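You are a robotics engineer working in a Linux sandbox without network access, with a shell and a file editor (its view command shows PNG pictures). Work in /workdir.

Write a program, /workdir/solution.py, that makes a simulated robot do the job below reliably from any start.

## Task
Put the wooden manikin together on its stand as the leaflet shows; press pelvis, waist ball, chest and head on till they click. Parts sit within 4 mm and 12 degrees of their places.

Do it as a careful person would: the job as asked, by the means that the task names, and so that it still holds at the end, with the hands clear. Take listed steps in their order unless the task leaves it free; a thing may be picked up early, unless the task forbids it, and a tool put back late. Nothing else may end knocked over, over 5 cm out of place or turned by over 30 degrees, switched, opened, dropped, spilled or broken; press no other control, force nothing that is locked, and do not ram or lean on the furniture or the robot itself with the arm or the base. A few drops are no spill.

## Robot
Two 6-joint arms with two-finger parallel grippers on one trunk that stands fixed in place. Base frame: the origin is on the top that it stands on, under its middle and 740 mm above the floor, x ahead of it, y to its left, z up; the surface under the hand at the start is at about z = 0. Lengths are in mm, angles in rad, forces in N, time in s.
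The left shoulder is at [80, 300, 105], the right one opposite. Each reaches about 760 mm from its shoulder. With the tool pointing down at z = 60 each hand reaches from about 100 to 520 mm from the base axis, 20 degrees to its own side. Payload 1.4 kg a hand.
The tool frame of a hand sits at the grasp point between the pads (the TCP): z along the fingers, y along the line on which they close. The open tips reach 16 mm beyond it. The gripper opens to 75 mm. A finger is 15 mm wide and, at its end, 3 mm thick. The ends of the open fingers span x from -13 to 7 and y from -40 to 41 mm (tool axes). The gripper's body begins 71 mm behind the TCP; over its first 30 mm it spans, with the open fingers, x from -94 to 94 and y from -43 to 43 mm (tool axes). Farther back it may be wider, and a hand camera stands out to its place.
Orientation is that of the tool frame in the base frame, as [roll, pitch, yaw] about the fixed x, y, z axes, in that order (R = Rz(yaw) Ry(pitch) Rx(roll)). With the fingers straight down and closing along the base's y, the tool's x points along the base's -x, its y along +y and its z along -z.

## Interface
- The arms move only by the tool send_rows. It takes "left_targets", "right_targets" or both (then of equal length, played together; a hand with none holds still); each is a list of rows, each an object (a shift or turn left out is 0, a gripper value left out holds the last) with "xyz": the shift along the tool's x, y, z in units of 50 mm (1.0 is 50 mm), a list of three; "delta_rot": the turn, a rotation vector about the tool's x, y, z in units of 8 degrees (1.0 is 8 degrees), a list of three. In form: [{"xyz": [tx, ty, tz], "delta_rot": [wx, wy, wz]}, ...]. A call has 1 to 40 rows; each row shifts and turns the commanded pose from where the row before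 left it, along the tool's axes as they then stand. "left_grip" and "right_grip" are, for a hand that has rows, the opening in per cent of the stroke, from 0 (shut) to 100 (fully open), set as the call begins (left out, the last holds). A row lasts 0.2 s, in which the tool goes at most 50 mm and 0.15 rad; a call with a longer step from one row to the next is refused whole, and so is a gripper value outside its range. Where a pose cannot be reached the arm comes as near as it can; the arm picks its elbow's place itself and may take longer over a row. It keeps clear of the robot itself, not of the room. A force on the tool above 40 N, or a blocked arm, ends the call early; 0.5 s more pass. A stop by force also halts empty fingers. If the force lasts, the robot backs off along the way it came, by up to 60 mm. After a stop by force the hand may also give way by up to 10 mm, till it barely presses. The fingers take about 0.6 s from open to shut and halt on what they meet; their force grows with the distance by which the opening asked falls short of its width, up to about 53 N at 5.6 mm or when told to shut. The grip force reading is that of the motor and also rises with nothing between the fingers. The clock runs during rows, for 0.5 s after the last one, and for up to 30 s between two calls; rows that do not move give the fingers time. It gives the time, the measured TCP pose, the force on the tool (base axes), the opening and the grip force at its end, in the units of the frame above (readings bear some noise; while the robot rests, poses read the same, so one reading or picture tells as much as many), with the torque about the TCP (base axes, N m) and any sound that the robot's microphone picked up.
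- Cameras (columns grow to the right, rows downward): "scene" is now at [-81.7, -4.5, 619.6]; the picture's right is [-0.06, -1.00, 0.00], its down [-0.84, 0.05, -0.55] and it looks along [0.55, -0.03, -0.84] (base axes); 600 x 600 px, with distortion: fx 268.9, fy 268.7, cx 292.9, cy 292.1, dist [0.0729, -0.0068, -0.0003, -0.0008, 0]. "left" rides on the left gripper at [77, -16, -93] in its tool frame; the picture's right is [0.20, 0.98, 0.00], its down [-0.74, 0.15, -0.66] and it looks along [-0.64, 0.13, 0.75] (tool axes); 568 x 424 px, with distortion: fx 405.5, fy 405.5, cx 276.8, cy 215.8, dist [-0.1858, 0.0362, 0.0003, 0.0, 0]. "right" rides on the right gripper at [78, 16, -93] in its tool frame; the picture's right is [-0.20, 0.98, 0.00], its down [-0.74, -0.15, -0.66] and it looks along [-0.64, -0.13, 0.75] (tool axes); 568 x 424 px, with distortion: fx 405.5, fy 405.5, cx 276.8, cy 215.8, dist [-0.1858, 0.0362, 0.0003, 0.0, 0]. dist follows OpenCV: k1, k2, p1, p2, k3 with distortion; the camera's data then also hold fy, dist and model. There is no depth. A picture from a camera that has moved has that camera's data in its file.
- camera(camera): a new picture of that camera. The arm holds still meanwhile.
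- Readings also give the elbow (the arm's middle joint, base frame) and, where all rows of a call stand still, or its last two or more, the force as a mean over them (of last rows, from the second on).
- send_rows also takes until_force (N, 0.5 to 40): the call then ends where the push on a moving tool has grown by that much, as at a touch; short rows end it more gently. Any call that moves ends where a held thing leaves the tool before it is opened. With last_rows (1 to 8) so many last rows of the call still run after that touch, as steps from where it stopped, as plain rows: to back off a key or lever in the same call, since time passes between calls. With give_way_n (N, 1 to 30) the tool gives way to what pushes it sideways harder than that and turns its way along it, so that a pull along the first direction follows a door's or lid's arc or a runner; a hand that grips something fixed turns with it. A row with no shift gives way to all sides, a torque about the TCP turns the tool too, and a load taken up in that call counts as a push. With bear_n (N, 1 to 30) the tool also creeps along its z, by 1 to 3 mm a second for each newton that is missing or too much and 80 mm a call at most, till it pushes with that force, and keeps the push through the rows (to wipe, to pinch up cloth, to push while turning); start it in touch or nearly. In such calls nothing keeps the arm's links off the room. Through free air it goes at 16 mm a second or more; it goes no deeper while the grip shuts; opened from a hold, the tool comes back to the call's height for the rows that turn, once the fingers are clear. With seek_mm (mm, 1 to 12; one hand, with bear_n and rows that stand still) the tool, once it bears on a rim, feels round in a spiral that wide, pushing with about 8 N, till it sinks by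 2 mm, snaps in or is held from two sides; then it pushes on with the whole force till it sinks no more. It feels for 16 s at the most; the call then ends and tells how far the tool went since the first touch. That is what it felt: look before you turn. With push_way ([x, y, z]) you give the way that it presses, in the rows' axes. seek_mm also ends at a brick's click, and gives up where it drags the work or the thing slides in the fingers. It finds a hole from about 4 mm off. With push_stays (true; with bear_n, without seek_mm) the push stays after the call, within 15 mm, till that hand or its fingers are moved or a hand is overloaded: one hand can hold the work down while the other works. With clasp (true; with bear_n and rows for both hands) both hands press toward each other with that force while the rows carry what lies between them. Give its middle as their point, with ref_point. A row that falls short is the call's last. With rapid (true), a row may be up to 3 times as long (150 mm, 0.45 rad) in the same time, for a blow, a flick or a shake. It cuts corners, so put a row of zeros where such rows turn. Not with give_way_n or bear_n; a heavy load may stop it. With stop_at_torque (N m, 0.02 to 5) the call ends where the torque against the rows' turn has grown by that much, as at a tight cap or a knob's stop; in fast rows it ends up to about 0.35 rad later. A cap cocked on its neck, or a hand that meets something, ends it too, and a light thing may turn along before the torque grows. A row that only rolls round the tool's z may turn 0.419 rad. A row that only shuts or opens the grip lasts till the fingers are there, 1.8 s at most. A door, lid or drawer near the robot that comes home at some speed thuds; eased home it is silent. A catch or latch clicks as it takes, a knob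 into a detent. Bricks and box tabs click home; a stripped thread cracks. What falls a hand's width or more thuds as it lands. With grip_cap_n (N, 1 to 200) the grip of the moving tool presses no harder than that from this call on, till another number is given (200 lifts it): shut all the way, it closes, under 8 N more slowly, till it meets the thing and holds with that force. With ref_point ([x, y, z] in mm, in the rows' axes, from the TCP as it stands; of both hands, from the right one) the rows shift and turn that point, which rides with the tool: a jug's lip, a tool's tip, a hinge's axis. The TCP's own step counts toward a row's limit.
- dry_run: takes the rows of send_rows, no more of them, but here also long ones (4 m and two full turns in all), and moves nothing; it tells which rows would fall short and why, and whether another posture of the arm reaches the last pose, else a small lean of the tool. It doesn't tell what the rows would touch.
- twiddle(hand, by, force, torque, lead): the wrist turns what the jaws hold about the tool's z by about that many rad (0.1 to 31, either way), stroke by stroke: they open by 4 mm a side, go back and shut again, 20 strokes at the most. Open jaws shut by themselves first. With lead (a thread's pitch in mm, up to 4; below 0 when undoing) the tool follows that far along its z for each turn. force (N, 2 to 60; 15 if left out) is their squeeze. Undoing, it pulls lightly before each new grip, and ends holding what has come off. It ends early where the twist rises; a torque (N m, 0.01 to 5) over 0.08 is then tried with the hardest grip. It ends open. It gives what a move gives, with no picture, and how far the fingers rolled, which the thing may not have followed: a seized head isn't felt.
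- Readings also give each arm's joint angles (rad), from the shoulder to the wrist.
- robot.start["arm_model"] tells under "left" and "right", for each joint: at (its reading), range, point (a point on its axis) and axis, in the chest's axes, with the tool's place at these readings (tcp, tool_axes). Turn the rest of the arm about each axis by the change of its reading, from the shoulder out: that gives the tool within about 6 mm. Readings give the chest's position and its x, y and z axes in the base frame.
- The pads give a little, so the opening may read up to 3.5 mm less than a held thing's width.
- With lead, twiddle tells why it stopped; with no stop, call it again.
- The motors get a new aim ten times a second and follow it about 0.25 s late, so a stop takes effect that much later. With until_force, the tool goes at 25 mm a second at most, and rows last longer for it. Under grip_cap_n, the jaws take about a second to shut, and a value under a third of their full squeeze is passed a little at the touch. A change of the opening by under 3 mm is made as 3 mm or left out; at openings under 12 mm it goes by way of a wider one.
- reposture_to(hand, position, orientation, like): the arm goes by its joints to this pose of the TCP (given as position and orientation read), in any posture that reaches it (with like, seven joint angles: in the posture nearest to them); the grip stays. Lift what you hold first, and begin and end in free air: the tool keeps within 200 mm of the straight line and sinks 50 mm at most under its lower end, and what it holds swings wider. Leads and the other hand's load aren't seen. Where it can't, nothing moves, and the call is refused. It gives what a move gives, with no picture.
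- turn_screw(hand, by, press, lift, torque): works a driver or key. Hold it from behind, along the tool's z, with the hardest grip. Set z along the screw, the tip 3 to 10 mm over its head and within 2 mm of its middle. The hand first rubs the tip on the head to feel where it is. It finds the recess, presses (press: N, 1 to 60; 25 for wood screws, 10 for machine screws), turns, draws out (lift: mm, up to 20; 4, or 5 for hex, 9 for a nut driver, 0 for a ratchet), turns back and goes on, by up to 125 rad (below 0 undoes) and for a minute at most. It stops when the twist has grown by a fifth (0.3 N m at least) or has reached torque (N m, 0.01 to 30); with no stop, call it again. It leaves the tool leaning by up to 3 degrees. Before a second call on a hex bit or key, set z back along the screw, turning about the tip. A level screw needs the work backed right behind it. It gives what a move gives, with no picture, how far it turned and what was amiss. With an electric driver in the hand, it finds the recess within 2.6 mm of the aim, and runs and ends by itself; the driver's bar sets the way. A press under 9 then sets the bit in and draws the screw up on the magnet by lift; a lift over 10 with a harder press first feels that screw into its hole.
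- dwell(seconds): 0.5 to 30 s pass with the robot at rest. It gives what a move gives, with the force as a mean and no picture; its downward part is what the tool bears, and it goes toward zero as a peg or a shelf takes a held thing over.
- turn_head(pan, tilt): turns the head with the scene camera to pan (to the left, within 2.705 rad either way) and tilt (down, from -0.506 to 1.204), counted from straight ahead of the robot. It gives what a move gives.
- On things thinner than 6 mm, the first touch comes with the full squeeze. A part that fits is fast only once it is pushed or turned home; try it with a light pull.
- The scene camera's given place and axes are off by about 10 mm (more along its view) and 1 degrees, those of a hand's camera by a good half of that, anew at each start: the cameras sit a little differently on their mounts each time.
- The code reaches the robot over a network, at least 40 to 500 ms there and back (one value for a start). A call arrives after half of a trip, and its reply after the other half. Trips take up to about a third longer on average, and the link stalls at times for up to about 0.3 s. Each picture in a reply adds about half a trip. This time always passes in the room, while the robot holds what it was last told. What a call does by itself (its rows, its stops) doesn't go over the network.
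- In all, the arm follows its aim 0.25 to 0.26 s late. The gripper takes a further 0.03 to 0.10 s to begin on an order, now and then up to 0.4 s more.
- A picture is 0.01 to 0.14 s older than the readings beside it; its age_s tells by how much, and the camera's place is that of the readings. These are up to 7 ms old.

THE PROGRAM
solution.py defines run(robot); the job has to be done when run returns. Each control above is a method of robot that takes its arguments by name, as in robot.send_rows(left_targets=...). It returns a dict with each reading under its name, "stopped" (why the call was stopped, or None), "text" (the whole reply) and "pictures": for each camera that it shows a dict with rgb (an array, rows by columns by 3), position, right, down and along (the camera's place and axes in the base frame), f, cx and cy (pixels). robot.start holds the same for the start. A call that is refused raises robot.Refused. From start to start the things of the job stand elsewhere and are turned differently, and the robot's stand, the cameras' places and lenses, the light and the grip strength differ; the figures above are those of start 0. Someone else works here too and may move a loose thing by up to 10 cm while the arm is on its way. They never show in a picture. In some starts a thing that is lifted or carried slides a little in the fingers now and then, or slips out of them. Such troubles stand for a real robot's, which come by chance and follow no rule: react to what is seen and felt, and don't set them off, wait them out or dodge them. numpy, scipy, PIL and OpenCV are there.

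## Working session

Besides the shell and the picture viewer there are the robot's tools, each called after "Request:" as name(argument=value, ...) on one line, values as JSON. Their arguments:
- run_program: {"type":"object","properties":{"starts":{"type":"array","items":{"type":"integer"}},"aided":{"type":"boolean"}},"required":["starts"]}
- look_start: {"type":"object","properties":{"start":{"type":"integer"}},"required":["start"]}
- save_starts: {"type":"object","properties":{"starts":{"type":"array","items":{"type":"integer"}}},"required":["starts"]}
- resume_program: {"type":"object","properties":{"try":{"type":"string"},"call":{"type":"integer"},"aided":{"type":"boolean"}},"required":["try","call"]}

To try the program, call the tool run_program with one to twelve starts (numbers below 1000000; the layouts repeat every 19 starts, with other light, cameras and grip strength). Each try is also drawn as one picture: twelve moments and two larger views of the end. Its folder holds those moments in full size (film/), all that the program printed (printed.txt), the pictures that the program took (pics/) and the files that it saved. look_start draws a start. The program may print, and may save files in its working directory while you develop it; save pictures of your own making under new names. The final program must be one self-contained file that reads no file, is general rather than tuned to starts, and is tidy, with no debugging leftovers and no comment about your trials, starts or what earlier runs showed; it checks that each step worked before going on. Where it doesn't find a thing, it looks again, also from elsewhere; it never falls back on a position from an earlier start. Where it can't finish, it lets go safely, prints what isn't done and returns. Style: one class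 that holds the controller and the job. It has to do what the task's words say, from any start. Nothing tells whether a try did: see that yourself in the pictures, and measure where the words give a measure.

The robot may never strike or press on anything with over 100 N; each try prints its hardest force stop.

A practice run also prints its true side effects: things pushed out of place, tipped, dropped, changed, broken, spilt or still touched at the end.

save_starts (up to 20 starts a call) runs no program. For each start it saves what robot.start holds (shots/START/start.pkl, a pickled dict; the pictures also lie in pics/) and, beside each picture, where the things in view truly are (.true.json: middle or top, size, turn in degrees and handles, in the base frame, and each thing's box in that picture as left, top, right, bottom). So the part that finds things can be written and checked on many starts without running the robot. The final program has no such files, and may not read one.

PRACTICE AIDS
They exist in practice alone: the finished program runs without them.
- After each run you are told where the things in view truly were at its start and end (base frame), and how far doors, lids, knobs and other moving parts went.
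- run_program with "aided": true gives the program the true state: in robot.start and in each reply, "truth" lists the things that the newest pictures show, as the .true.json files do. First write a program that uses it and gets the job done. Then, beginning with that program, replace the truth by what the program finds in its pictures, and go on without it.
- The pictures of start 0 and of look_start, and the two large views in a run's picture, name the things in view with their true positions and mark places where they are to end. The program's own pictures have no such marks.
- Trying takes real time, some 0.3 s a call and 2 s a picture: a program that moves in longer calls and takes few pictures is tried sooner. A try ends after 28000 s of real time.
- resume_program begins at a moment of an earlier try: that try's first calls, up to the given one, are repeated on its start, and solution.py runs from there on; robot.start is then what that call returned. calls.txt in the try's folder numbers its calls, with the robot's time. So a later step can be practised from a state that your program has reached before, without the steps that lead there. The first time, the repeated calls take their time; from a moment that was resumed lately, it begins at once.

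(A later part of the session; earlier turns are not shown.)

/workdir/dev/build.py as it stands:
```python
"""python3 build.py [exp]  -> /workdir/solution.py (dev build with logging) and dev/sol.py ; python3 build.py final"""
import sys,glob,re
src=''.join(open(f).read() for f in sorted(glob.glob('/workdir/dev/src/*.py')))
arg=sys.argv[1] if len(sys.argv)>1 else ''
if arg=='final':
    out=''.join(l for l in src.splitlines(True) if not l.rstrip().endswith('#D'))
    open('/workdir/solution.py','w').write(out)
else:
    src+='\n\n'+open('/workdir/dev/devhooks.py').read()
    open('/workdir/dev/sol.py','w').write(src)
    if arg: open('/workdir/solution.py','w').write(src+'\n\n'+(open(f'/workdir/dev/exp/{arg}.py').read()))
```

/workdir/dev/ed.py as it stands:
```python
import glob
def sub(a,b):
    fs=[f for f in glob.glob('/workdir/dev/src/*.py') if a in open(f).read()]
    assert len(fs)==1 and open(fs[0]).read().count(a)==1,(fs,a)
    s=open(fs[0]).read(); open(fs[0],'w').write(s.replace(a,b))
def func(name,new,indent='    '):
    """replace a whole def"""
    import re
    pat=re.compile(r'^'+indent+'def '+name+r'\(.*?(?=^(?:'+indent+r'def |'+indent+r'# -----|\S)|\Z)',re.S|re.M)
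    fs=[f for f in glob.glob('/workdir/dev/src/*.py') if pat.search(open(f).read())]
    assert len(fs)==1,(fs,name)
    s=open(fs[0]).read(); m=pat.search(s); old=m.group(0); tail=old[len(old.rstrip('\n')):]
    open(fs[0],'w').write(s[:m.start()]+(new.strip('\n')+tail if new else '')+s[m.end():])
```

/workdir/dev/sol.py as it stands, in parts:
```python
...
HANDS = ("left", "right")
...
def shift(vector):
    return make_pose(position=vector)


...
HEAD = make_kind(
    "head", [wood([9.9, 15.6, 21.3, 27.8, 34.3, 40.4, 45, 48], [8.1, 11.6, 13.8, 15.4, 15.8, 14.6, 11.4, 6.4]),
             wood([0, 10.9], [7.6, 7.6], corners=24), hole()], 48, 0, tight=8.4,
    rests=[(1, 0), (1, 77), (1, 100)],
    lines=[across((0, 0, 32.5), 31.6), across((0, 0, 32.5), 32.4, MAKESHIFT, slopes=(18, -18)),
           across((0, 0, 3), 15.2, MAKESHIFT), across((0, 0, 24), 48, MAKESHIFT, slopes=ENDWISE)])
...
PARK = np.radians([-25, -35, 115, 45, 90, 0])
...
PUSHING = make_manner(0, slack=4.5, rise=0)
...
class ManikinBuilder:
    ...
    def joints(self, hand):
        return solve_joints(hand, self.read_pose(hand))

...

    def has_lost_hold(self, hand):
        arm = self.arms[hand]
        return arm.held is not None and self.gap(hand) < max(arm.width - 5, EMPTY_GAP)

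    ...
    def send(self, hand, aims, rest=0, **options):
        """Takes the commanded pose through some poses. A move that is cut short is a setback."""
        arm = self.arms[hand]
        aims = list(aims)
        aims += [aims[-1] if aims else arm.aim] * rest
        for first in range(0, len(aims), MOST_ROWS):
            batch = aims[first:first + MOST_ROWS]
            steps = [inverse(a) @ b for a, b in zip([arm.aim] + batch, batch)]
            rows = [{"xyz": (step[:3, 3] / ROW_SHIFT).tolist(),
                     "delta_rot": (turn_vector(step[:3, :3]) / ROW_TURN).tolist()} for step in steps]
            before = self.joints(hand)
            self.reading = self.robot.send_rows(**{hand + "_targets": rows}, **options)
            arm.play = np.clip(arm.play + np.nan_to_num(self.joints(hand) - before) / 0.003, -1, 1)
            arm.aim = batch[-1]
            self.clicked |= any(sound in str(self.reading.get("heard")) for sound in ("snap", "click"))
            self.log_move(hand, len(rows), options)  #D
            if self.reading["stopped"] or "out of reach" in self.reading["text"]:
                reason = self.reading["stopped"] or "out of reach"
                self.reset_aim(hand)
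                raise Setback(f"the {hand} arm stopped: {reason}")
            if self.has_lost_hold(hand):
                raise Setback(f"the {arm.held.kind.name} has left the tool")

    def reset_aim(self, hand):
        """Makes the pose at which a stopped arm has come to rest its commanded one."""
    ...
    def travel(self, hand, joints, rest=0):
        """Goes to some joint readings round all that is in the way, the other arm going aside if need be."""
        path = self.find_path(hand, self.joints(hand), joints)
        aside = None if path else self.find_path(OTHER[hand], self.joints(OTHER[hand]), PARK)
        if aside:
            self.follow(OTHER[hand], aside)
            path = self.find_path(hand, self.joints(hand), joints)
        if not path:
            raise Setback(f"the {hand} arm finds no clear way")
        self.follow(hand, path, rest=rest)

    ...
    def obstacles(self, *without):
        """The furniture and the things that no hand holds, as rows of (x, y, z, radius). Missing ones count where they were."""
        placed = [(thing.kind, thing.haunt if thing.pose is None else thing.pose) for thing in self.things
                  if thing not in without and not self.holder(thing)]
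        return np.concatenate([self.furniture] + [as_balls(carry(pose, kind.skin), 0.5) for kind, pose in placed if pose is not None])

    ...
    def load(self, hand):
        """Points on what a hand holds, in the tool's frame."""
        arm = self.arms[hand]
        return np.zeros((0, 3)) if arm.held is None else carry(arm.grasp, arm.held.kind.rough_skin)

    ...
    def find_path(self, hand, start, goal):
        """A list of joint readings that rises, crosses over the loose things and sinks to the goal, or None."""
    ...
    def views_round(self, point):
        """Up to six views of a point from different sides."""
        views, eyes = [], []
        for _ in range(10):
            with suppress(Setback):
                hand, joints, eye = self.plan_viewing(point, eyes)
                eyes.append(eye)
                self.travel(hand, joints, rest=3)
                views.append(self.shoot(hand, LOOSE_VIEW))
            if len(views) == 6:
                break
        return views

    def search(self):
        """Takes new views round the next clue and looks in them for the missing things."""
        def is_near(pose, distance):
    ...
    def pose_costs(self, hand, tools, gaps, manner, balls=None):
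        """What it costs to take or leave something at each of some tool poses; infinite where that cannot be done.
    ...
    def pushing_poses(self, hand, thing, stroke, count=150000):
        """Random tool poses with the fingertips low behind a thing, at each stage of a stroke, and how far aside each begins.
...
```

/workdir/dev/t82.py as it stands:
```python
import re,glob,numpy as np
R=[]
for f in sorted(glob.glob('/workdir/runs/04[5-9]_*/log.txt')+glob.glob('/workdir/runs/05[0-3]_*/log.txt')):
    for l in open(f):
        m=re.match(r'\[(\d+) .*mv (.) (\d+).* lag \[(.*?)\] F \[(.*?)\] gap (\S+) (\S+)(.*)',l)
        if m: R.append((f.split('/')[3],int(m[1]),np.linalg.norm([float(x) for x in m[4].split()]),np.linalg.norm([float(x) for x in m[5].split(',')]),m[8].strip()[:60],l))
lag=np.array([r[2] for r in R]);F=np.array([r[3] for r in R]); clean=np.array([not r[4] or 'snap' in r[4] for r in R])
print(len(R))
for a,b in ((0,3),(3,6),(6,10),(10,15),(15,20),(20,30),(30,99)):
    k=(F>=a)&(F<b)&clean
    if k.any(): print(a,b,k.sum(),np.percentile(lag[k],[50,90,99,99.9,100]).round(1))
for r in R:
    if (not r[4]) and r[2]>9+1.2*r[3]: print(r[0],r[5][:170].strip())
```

```bash
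cd /workdir/dev && cat >> t82.py <<'EOF'
print('-----')
for r in R:
    g=float(re.search(r'gap \S+ (\S+)',r[5])[1])
    if (not r[4]) and g<40 and r[2]>(15 if g>20 else 8): print(r[0],r[5][:150].strip())
EOF
python3 t82.py | sed -n '/-----/,$p' | head -60; cat /workdir/tmp/o[01].txt
```

```text
-----
046_start21 [79 79s]   mv r 28  at [ 101.8 -201.7   16.8] lag [19.   5.5 -4. ] F [6.5, 0.7, 3.5] gap 0.0 31.9
048_start51 [511 1621s]   mv r 6  at [ 422.6 -392.1  119.7] lag [  0.1  -3.1 -18.1] F [0.4, 0.8, -4.9] gap 14.2 30.3
048_start52 [543 1669s]   mv l 9  at [334.   35.6 301.1] lag [ 3.7  0.1 -7.6] F [0.9, -1.2, -0.5] gap 26.2 0.1
048_start78 [431 1415s]   mv r 33  at [234.5 -38.6 313.8] lag [ 5.7  1.1 11.1] F [1.0, -0.5, 2.5] gap 74.1 0.1
048_start78 [435 1433s]   mv r 9  at [220.2 -66.6 261.7] lag [-0.5  4.2  7.3] F [0.0, 1.4, 1.1] gap 74.8 1.1
048_start78 [437 1453s]   mv r 30  at [ 309.8 -152.6  202.5] lag [11.  24.9 45.8] F [-1.3, -0.3, 17.1] gap 74.1 0.1
048_start78 [446 1511s]   mv r 23  at [357.6 -19.7 309.4] lag [-29.9  -2.7  93.9] F [-3.9, -1.9, 27.6] gap 75.1 2.9
048_start78 [494 1711s]   mv r 6  at [ 247.9 -157.3  280.4] lag [-0.4  0.3 17.8] F [-2.4, -2.5, 7.8] gap 17.3 25.9
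048_start78 [495 1717s]   mv r 8  at [ 249.2 -156.4  278.3] lag [ 0.2  1.4 21.4] F [-2.4, -1.4, 9.3] gap 17.3 26.6
048_start78 [496 1721s]   mv r 5  at [ 249.5 -156.6  277.5] lag [ 0.6  2.  24.5] F [-2.5, -2.8, 9.0] gap 17.3 26.3
048_start78 [497 1727s]   mv r 8  at [ 250.  -156.7  277.3] lag [ 1.6  2.6 27.8] F [-3.4, -2.8, 9.4] gap 17.3 25.7
048_start78 [498 1734s]   mv r 10  at [ 250.  -156.7  276.8] lag [ 2.3  3.2 31. ] F [-3.7, -4.5, 8.5] gap 17.3 25.9
048_start78 [499 1742s]   mv r 13  at [ 250.1 -156.6  276.6] lag [ 2.6  4.7 34.5] F [-4.0, -3.9, 10.0] gap 17.3 26.0
048_start78 [537 1863s]   mv l 15  at [236.2   9.   32.4] lag [ 2.2 -4.  23.4] F [-0.5, 0.7, 9.9] gap 15.6 27.7
048_start78 [594 2027s]   mv l 23  at [296.  410.3 246.4] lag [ 2.6 -2.   7.4] F [1.4, -0.8, 0.8] gap 74.5 0.2
049_start62 [497 1565s]   mv r 6  at [ 427.9 -300.3  151.9] lag [  0.6  -0.3 -21.9] F [-2.1, 3.7, -9.8] gap 17.4 26.4
049_start63 [420 1277s]   mv l 6  at [425.4 223.1 152.8] lag [ -0.3   0.7 -16.8] F [-0.8, -0.4, -5.2] gap 17.2 27.3
049_start63 [423 1297s]   mv l 22  at [425.3 223.  153.4] lag [ -0.4   0.6 -16.2] F [0.7, -1.0, -4.5] gap 17.2 27.7
049_start97 [440 1325s]   mv l 6  at [360.4 274.4 152.5] lag [  0.2   2.7 -18.9] F [-0.9, -3.2, -10.3] gap 17.3 26.8
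049_start97 [443 1342s]   mv l 22  at [360.9 274.5 153.9] lag [  0.8   2.8 -17.5] F [1.6, -1.0, -6.8] gap 17.2 26.3
049_start97 [476 1461s]   mv r 17  at [ 135.5 -284.3   25.8] lag [ -7.7 -15.   11.7] F [-0.2, -2.8, 3.2] gap 0.0 26.5
049_start97 [477 1465s]   mv r 20  at [ 137.5 -255.5   27.5] lag [ -3.7 -18.7  13.2] F [0.9, -3.4, 2.6] gap 0.0 27.1
049_start97 [624 1947s]   mv r 22  at [ 298.2 -403.   224.4] lag [ 4.1  3.3 -7.8] F [1.5, 1.2, 2.0] gap 37.2 0.1
050_start116 [543 1825s]   mv r 2  at [ 135.  -292.3   30.9] lag [ -5.9 -11.5  11.9] F [0.6, -0.3, 6.4] gap 0.0 32.1
050_start116 [619 2160s]   mv r 8  at [ 126.3 -287.6   26.2] lag [-3.9 -7.4  6.5] F [-0.9, 0.0, 2.5] gap 0.0 5.4
050_start116 [620 2161s]   mv r 2  at [ 125.9 -289.    24.6] lag [ -7.2 -11.8   7.6] F [-1.1, -2.0, 3.1] gap 0.0 5.0
050_start116 [621 2162s]   mv r 2  at [ 126.8 -289.3   23.5] lag [ -9.5 -15.    9.3] F [-1.3, -4.9, 1.7] gap 0.0 5.9
050_start116 [622 2166s]   mv r 16  at [ 128.3 -275.7   25.7] lag [ -8.2 -25.4  14.1] F [-4.4, -6.9, 3.1] gap 0.0 5.6
050_start116 [623 2170s]   mv r 18  at [ 134.4 -246.5   26.6] lag [  0.8 -26.3  15.2] F [0.9, -2.0, 4.4] gap 0.0 5.6
050_start116 [624 2175s]   mv r 18  at [ 131.  -188.5   16.6] lag [ -0.5 -16.9   5.4] F [0.8, -1.2, 0.9] gap 0.0 5.8
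050_start116 [654 2433s]   mv r 2  at [ 123.7 -268.6   26.8] lag [ -0.  -11.7  11.4] F [3.1, -2.4, 8.0] gap 0.0 39.7
050_start116 [657 2442s]   mv r 12  at [ 126.5 -231.3   30.4] lag [  4.1 -34.9  19.6] F [2.6, -5.1, 3.2] gap 0.0 39.6
050_start116 [658 2446s]   mv r 18  at [ 122.  -160.5   14.4] lag [  1.  -14.4   4.7] F [0.6, -4.0, 1.9] gap 0.0 39.5
050_start66 [486 1737s]   mv r 2  at [282.1 -32.3  27.2] lag [-4.8 -5.6  3.2] F [0.0, -1.2, -1.1] gap 46.3 0.1
050_start66 [548 1961s]   mv r 5  at [ 148.8 -158.2   29.9] lag [-3.2 -4.8  5.6] F [0.3, 1.4, 0.2] gap 74.6 0.2
050_start66 [550 1963s]   mv r 2  at [ 152.  -155.    24.9] lag [-3.3 -5.8  4.5] F [0.3, -1.2, -0.3] gap 74.6 0.0
050_start66 [668 2347s]   mv r 10  at [ 318.  -245.   283.9] lag [-0.4 -0.3 18.2] F [-2.1, -3.1, 7.6] gap 16.1 28.9
050_start66 [669 2358s]   mv r 13  at [ 320.8 -245.1  283.3] lag [ 2.8 -0.5 23.9] F [-3.0, -3.5, 9.0] gap 16.1 29.3
050_start67 [402 1392s]   mv r 9  at [336.3 -47.5 167.8] lag [ 2.1 -1.5 -7.7] F [1.1, 0.4, -1.0] gap 33.0 0.1
050_start67 [475 1651s]   mv r 33  at [449.   21.5  59.9] lag [ 0.2 -2.7 -9.4] F [3.0, 3.9, 0.8] gap 66.6 0.1
050_start67 [539 1880s]   mv r 6  at [ 417.2 -251.3  153. ] lag [  0.5  -1.4 -16.5] F [-2.1, 2.1, -5.3] gap 17.4 25.2
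050_start69 [468 1645s]   mv l 6  at [419.4 223.8 150.2] lag [  0.2   0.8 -22.2] F [-0.3, -2.3, -7.8] gap 17.6 30.0
052_start116 [62 210s]   mv r 24  at [ 134.7 -252.5   22.7] lag [14.6 -9.3  4.9] F [5.2, -0.8, 1.4] gap 0.0 39.2
052_start116 [63 214s]   mv r 16  at [ 136.9 -207.9   24.2] lag [18.5 -6.9  6.4] F [4.5, -0.9, 3.0] gap 0.0 38.3
052_start2 [62 213s]   mv r 22  at [ 132.2 -281.5   18. ] lag [  2.6 -13.5  10.3] F [3.3, -2.2, 2.9] gap 0.0 39.5
052_start2 [63 218s]   mv r 23  at [ 141.5 -253.8   17.6] lag [ 21.4 -18.2  10.3] F [8.6, -5.1, 3.8] gap 0.0 39.2
053_start135 [407 1007s]   mv r 6  at [ 357.2 -242.   151.6] lag [  1.6  -3.5 -18.7] F [-0.3, 2.5, -8.8] gap 17.4 27.0
053_start135 [442 1092s]   mv l 6  at [360.5 273.9 152.3] lag [ -0.4   1.6 -19.5] F [-0.4, -1.0, -8.0] gap 17.4 27.9
053_start40 [464 1287s]   mv r 24  at [ 121.4 -251.2   28.7] lag [  3.1 -12.7   8.8] F [4.9, 1.2, 0.5] gap 0.0 34.2
053_start40 [565 1668s]   mv l 2  at [ 299.  -140.4   44.7] lag [-5.9 -2.2  6.9] F [-2.3, 0.1, 2.4] gap 46.9 0.1
053_start59 [482 1420s]   mv r 17  at [ 121.  -223.6   31.7] lag [  1.3 -19.3  12.6] F [-1.0, -5.4, 2.2] gap 0.0 30.1
053_start59 [505 1582s]   mv r 18  at [ 134.6 -250.7   22.1] lag [ 13.9 -38.4   7.6] F [0.3, -1.8, 4.9] gap 0.0 32.4
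053_start59 [506 1589s]   mv r 14  at [ 134.6 -250.7   22.1] lag [ 30.1 -68.7   7.3] F [-0.1, -2.0, 4.7] gap 0.0 32.3
053_start75 [233 695s]   mv l 13  at [ 331.5 -122.8   94.1] lag [ 2.3 -5.8 14.1] F [0.9, -1.2, 1.5] gap 19.2 25.7
```

```bash
cd /workdir/runs && grep -H "would meet" 04[2-9]_*/log.txt 05*/log.txt | sed -E 's/\/log.txt:/ /; s/lag.*gap/gap/; s/\[.(left|right) hand out of reach, approached as far as the arm can//' | awk '{k=$1; c[k]++; if (c[k]<=2) print}' | cut -c1-200; cat /workdir/tmp/o[01].txt; uptime
```

```text
042_start2 [9 9s] right 40 5882 31.6 -27 right hand would fall short: row 38, 39 (row 38: the arm would meet the robot's body; short by 5.0 mm and 0.0 rad; no clear posture reaches the last pose from 
042_start2 [13 10s] right 40 5912 31.6 -27 right hand would fall short: row 35, 36, 37, 38, 39 (row 35: the arm would meet the robot's body; short by 5.0 mm and 0.0 rad; no clear posture reaches the l
044_start2 [58 163s]   mv r 29  at [ 121.3 -221.2   57.2] gap 40.9 0.0  : row 24 (row 24: the arm would meet the robot's body; short by 5.0 mm and 0.052 rad)"]
044_start2 [64 174s]   mv r 5  at [ 128.7 -262.8   45.2] gap 40.9 0.1  : row 1 (row 1: the arm would meet the robot's body; short by 5.0 mm and 0.0 rad)"]
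044_start21 [58 157s]   mv r 29  at [ 122.4 -223.4   59.3] gap 41.1 0.2  : row 24 (row 24: the arm would meet the robot's body; short by 5.0 mm and 0.052 rad)"]
044_start21 [63 167s]   mv r 3  at [ 122.7 -251.    52. ] gap 41.1 0.0  : row 3 (row 3: the arm would meet the robot's body; short by 7.0 mm and 0.0 rad)"]
047_start21 [81 113s]   mv r 3  at [ 115.5 -203.1   49.4] gap 46.2 0.0  : row 3 (row 3: the arm would meet the robot's body; short by 4.0 mm and 0.0 rad)"]
048_start55 [407 1296s]   mv r 27  at [ 273.5 -127.5  106.5] gap 55.1 0.0  : row 2 (row 2: the arm would meet the other arm; short by 12.0 mm and 0.122 rad)']
049_start60 [242 850s]   mv l 5  at [164.4 149.9  30.8] gap 41.4 0.0  : row 4 (row 4: the arm would meet the robot's body; short by 5.0 mm and 0.0 rad)"]
049_start60 [300 972s]   mv l 5  at [165.1 148.6  29.1] gap 41.0 0.1  : row 4 (row 4: the arm would meet the robot's body; short by 5.0 mm and 0.0 rad)"]
049_start97 [527 1631s]   mv r 18  at [ 109.7 -205.4   70.8] gap 41.3 0.1  : row 15 (row 15: the arm would meet the robot's body; short by 6.0 mm and 0.0 rad)"]
049_start97 [532 1643s]   mv r 3  at [ 114.2 -207.9   59.8] gap 41.3 0.1  : row 1 (row 1: the arm would meet the robot's body; short by 4.0 mm and 0.017 rad)"]
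050_start116 [555 1884s]   mv l 40  at [-98.9  39.  422.7] gap 25.0 0.1  : row 37 (row 37: the arm would meet the robot's body; short by 6.0 mm and 0.017 rad)"]
050_start116 [635 2228s]   mv l 27  at [ -65.6 -156.6  182. ] gap 75.0 0.0  : row 23 (row 23: the arm would meet the robot's body; short by 22.0 mm and 0.052 rad)"]
052_start116 [77 249s]   mv l 40  at [-83.5  55.9 361.5] gap 75.0 0.1  : row 32 (row 32: the arm would meet the robot's body; short by 17.0 mm and 0.122 rad)"]
052_start97 [80 256s]   mv l 15  at [-175.2  -29.8  297.6] gap 75.0 0.0  : row 4 (row 4: the arm would meet the robot's body; short by 23.0 mm and 0.122 rad)"]
052_start97 [84 265s]   mv l 40  at [-151.     3.9  385.4] gap 75.0 0.0  : row 4 (row 4: the arm would meet the robot's body; short by 3.0 mm and 0.017 rad)"]
053_start40 [545 1596s]   mv r 7  at [189.7 -82.1  37. ] gap 29.7 27.3  : row 3 (row 3: the arm would meet the other arm; short by 6.0 mm and 0.0 rad)']
053_start59 [507 1592s]   mv r 15  at [ 134.6 -250.7   22.1] gap 0.0 32.1  : row 5 (row 5: the arm would meet the other arm; short by 3.0 mm and 0.017 rad)']
 22:33:39 up  1:41,  0 users,  load average: 1.77, 0.81, 0.96
```

```bash
cd /workdir/dev && python3 - <<'EOF'
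from ed import *
sub('''            if self.reading["stopped"] or "out of reach" in self.reading["text"]:
                reason = self.reading["stopped"] or "out of reach"
''','''            if self.reading["stopped"] or "out of reach" in self.reading["text"] or not arm.held and self.lag(hand) > 35:
                reason = self.reading["stopped"] or "it does not get there"
''')
sub('''    def has_lost_hold(self, hand):''','''    def lag(self, hand):
        """How far the tool is from its commanded place."""
        return np.linalg.norm(self.arms[hand].aim[:3, 3] - self.reading[hand + "_position"])

    def has_lost_hold(self, hand):''')
sub('''        path = self.find_path(hand, self.joints(hand), joints)
        aside =''','''        if self.lag(hand) > 12:
            self.reset_aim(hand)
        path = self.find_path(hand, self.joints(hand), joints)
        aside =''')
sub('''            if len(views) == 6:
                break
        return views''','''            if len(views) == 6:
                break
        for hand in HANDS:
            with suppress(Setback):
                self.travel(hand, PARK)
        return views''')
sub('''"""Up to six views of a point from different sides."""''','''"""Up to six views of a point from different sides. Afterwards the arms go aside."""''')
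EOF
sleep 540; cat /workdir/tmp/o[01].txt
```

```text
0 15 89 s foL4> foL2 foL5> foR2 shL0 shR1 thL0 thL0 peL3 waL1 chL2 arL3 arR4 heR5> heL0
1 14 81 s foL2 foL4> foR2 shR0 shL1 thR0 thR0 peL1 waR2 chR4> chL1 arL2 arR6 heR2
3 13 76 s foR3 foL4> foL2 shR1 shL1 thL1 thR2 peR1 waL5= chR2 arL3 arR4 heR0
4 17 90 s foL4> foL2 foL5> foR2 shL1 shR2> shR1 thL1 thL1 peR2 waL5> waL2 chR1 arL2 arR6 heR6> heR0
5 15 82 s foL4> foL2 foL5> foR3 shL0 shR0 thL1 thL1 peL1 waR2 chR5> chR0 arL3 arR4 heR15=
6 14 79 s foL4> foL2 foR4 shR1 shL1 thR0 thR1 peL2 waR2 chL6> chR0 arL3 arR4 heR3
7 15 75 s foL2 foL8*> foR2 shR0 shL1 thL1 thL5> thL0 peR3 waR2 chR7> chR0 arL3 arR4 heR15=
10 15 85 s foR5> foL2 foR5> foR2 shR0 shR8*> shL1 thR0 thL1 peR1 waR2 chR6= arR3 arL3 heL3
11 14 76 s foL2 foL5> foR2 shL1 shR1 thL1 thR2 peR2 waR4> waL1 chR5 arL2 arR10 heR1
12 14 78 s foL3 foL9> foR7 shR1 shL1 thL1 thR1 peR1 waL2 chR4> chR0 arL3 arR4 heR0
13 14 92 s foL4> foL2 foR4> foR2 shR1 shL1 thR0 thL1 peR2 waR2 chR5= arL2 arR6 heR0
14 15 81 s foL4> foL2 foL5> foR2 shR0 shL1 thR0 thR1 peR3 waR2 chR4> chL0 arL3 arR4 heR0
15 14 113 s foL4> foR2 foL13= shR1 shL2 thR1 thL1 peL2 waR2 chR1 arL2 arR6 heR14> heL0
```

```bash
cd /workdir/dev && sleep 300; cat /workdir/tmp/dry.txt; pgrep -f t30.py; cat t75.py
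```

```text
0 15 89 s foL4> foL2 foL5> foR2 shL0 shR1 thL0 thL0 peL3 waL1 chL2 arL3 arR4 heR5> heL0
1 14 81 s foL2 foL4> foR2 shR0 shL1 thR0 thR0 peL1 waR2 chR4> chL1 arL2 arR6 heR2
3 13 76 s foR3 foL4> foL2 shR1 shL1 thL1 thR2 peR1 waL5= chR2 arL3 arR4 heR0
4 17 90 s foL4> foL2 foL5> foR2 shL1 shR2> shR1 thL1 thL1 peR2 waL5> waL2 chR1 arL2 arR6 heR6> heR0
5 15 82 s foL4> foL2 foL5> foR3 shL0 shR0 thL1 thL1 peL1 waR2 chR5> chR0 arL3 arR4 heR15=
6 14 79 s foL4> foL2 foR4 shR1 shL1 thR0 thR1 peL2 waR2 chL6> chR0 arL3 arR4 heR3
7 15 75 s foL2 foL8*> foR2 shR0 shL1 thL1 thL5> thL0 peR3 waR2 chR7> chR0 arL3 arR4 heR15=
8 14 89 s foL2 foR9> foR7 shR0 shL1 thL1 thL1 peR4 waL2 chR6> chL0 arL2 arR5 heR1
9 18 102 s foL4> foL2 foL4> foR2 shR0 shR2> shL1 thR0 thR2 peR4> peL2 waR2 chR4> chR0 arL2 arR11 heR2> heR0
10 15 85 s foR5> foL2 foR5> foR2 shR0 shR8*> shL1 thR0 thL1 peR1 waR2 chR6= arR3 arL3 heL3
11 14 76 s foL2 foL5> foR2 shL1 shR1 thL1 thR2 peR2 waR4> waL1 chR5 arL2 arR10 heR1
12 14 78 s foL3 foL9> foR7 shR1 shL1 thL1 thR1 peR1 waL2 chR4> chR0 arL3 arR4 heR0
13 14 92 s foL4> foL2 foR4> foR2 shR1 shL1 thR0 thL1 peR2 waR2 chR5= arL2 arR6 heR0
14 15 81 s foL4> foL2 foL5> foR2 shR0 shL1 thR0 thR1 peR3 waR2 chR4> chL0 arL3 arR4 heR0
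15 14 113 s foL4> foR2 foL13= shR1 shL2 thR1 thL1 peL2 waR2 chR1 arL2 arR6 heR14> heL0
16 18 136 s foL5> foL2 foL11> foL11> foL8> foR2 shR1 shL1 thL1 thL1 peR6> peL1 waL2 chR4> chL0 arL2 arR5 heR0
17 15 94 s foL3 foL8> foL6 shL1 shR1 thL1 thR1 peL2 waR2 chR4> chR1 arR3 arL3 heR3> heR1
18 17 131 s foL4> foL2 foL11> foL9> foR2 shL0 shR1 thL0 thL0 peR2 waL1 chR6> chL0 arL2 arR6 heL5> heL0
from t30 import *
np.set_printoptions(precision=2,suppress=True,linewidth=220)
for p in sys.argv[1:]:
    b,_=load(f'/workdir/runs/{p}.pkl'); t=next(t for t in b.things if t.kind is HEAD)
    print(p,carry(t.pose,UP*32),t.pose[:3,2]); t0=time.time()
    b.things=[x for x in b.things if x is t or not x.kind.rests]
    for a in b.arms.values(): a.barred=[]; a.tried=[]
    for tight in (False,True):
        pl=b.plan_part(t,[],tight)
        if np.isfinite(pl.cost):
            q=b.joints_for(pl.hand,t.pose@pl.grasp); print(' ',tight,pl.hand,pl.purpose,pl.cost,pl.width,np.degrees(q).round(),guard_room(pl.hand,q[None],np.array([opening(pl.width,pl.manner)])))
    quiet(False); pl=b.plan_push(t); quiet(); print('  push',pl and (pl.hand,pl.stroke,carry(pl.tools[0],UP*16),pl.tools[0,:3,2],pl.tools[0,:3,0]),round(time.time()-t0))
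```

```bash
cd /workdir/dev && python3 build.py main && (./r t75.py 053_start40/ck_0459 050_start116/ck_0538 > ../tmp/p1.txt 2>&1 & ./r t75.py 052_start2/ck_0081 053_start59/ck_0499 > ../tmp/p2.txt 2>&1; wait); cat ../tmp/p[12].txt | cut -c1-200; cat > t83.py <<'EOF'
from t30 import *
b,_=load('/workdir/runs/053_start59/ck_0499.pkl'); t=next(t for t in b.things if t.kind is HEAD)
t.pose=shift((900,0,0))@t.pose
st,a=b.pushing_poses('left',t,np.array([50.,0,0]),2000); print(st.shape)
print(b.pose_costs('left',st[0],np.zeros(0),PUSHING,b.obstacles()))
EOF
./r t83.py
```

```text
053_start40/ck_0459 [ 114.52 -260.95   16.52] [-0.57  0.79  0.25]
push options [ 0. 95.  0.] 0.75 2468 3 34.17 10.35
  push ('right', array([ 0., 95.,  0.]), array([ 129.44, -306.86,    7.97]), array([-0.52,  0.03, -0.85]), array([-0.21, -0.98,  0.09])) 20
050_start116/ck_0538 [ 115.32 -260.91   15.63] [-0.57  0.79  0.24]
push options [ 0. 95.  0.] 0.64 3000 3 35.22 10.08
  push ('right', array([ 0., 95.,  0.]), array([ 129.97, -308.99,    7.51]), array([-0.5 ,  0.15, -0.85]), array([-0.24, -0.97, -0.02])) 20
052_start2/ck_0081 [  97.87 -238.05   14.31] [-0.83 -0.51  0.23]
push options [ 0. 95.  0.] 0.01 523 2 32.87 10.42
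  push ('right', array([ 0., 95.,  0.]), array([ 114.95, -269.7 ,    5.76]), array([-0.52, -0.21, -0.83]), array([ 0.45, -0.89, -0.05])) 45
053_start59/ck_0499 [ 100.24 -201.97   14.42] [-0.7   0.67  0.25]
push options [25.65 70.48  0.  ] 0.01 3000 1 31.15 13.06
push options [16.5  93.56  0.  ] 0.01 3000 7 21.1 6.4
push options [ 0. 95.  0.] 0.02 3000 13 11.17 2.98
push options [-16.5   93.56   0.  ] 0.03 3000 24 9.07 1.42
push options [27.5  47.63  0.  ] 0.04 3000 1 16.76 5.02
push options [-32.49  89.27   0.  ] 0.04 3000 1 38.6 13.97
push options [-32.49  89.27   0.  ] 0.04 3000 38 4.43 -0.04
  push ('right', array([-32.49,  89.27,   0.  ]), array([ 120.58, -247.94,    6.58]), array([-0.19, -0.24, -0.95]), array([-0.96, -0.16,  0.23])) 50
(4, 0, 4, 4)
[]
```

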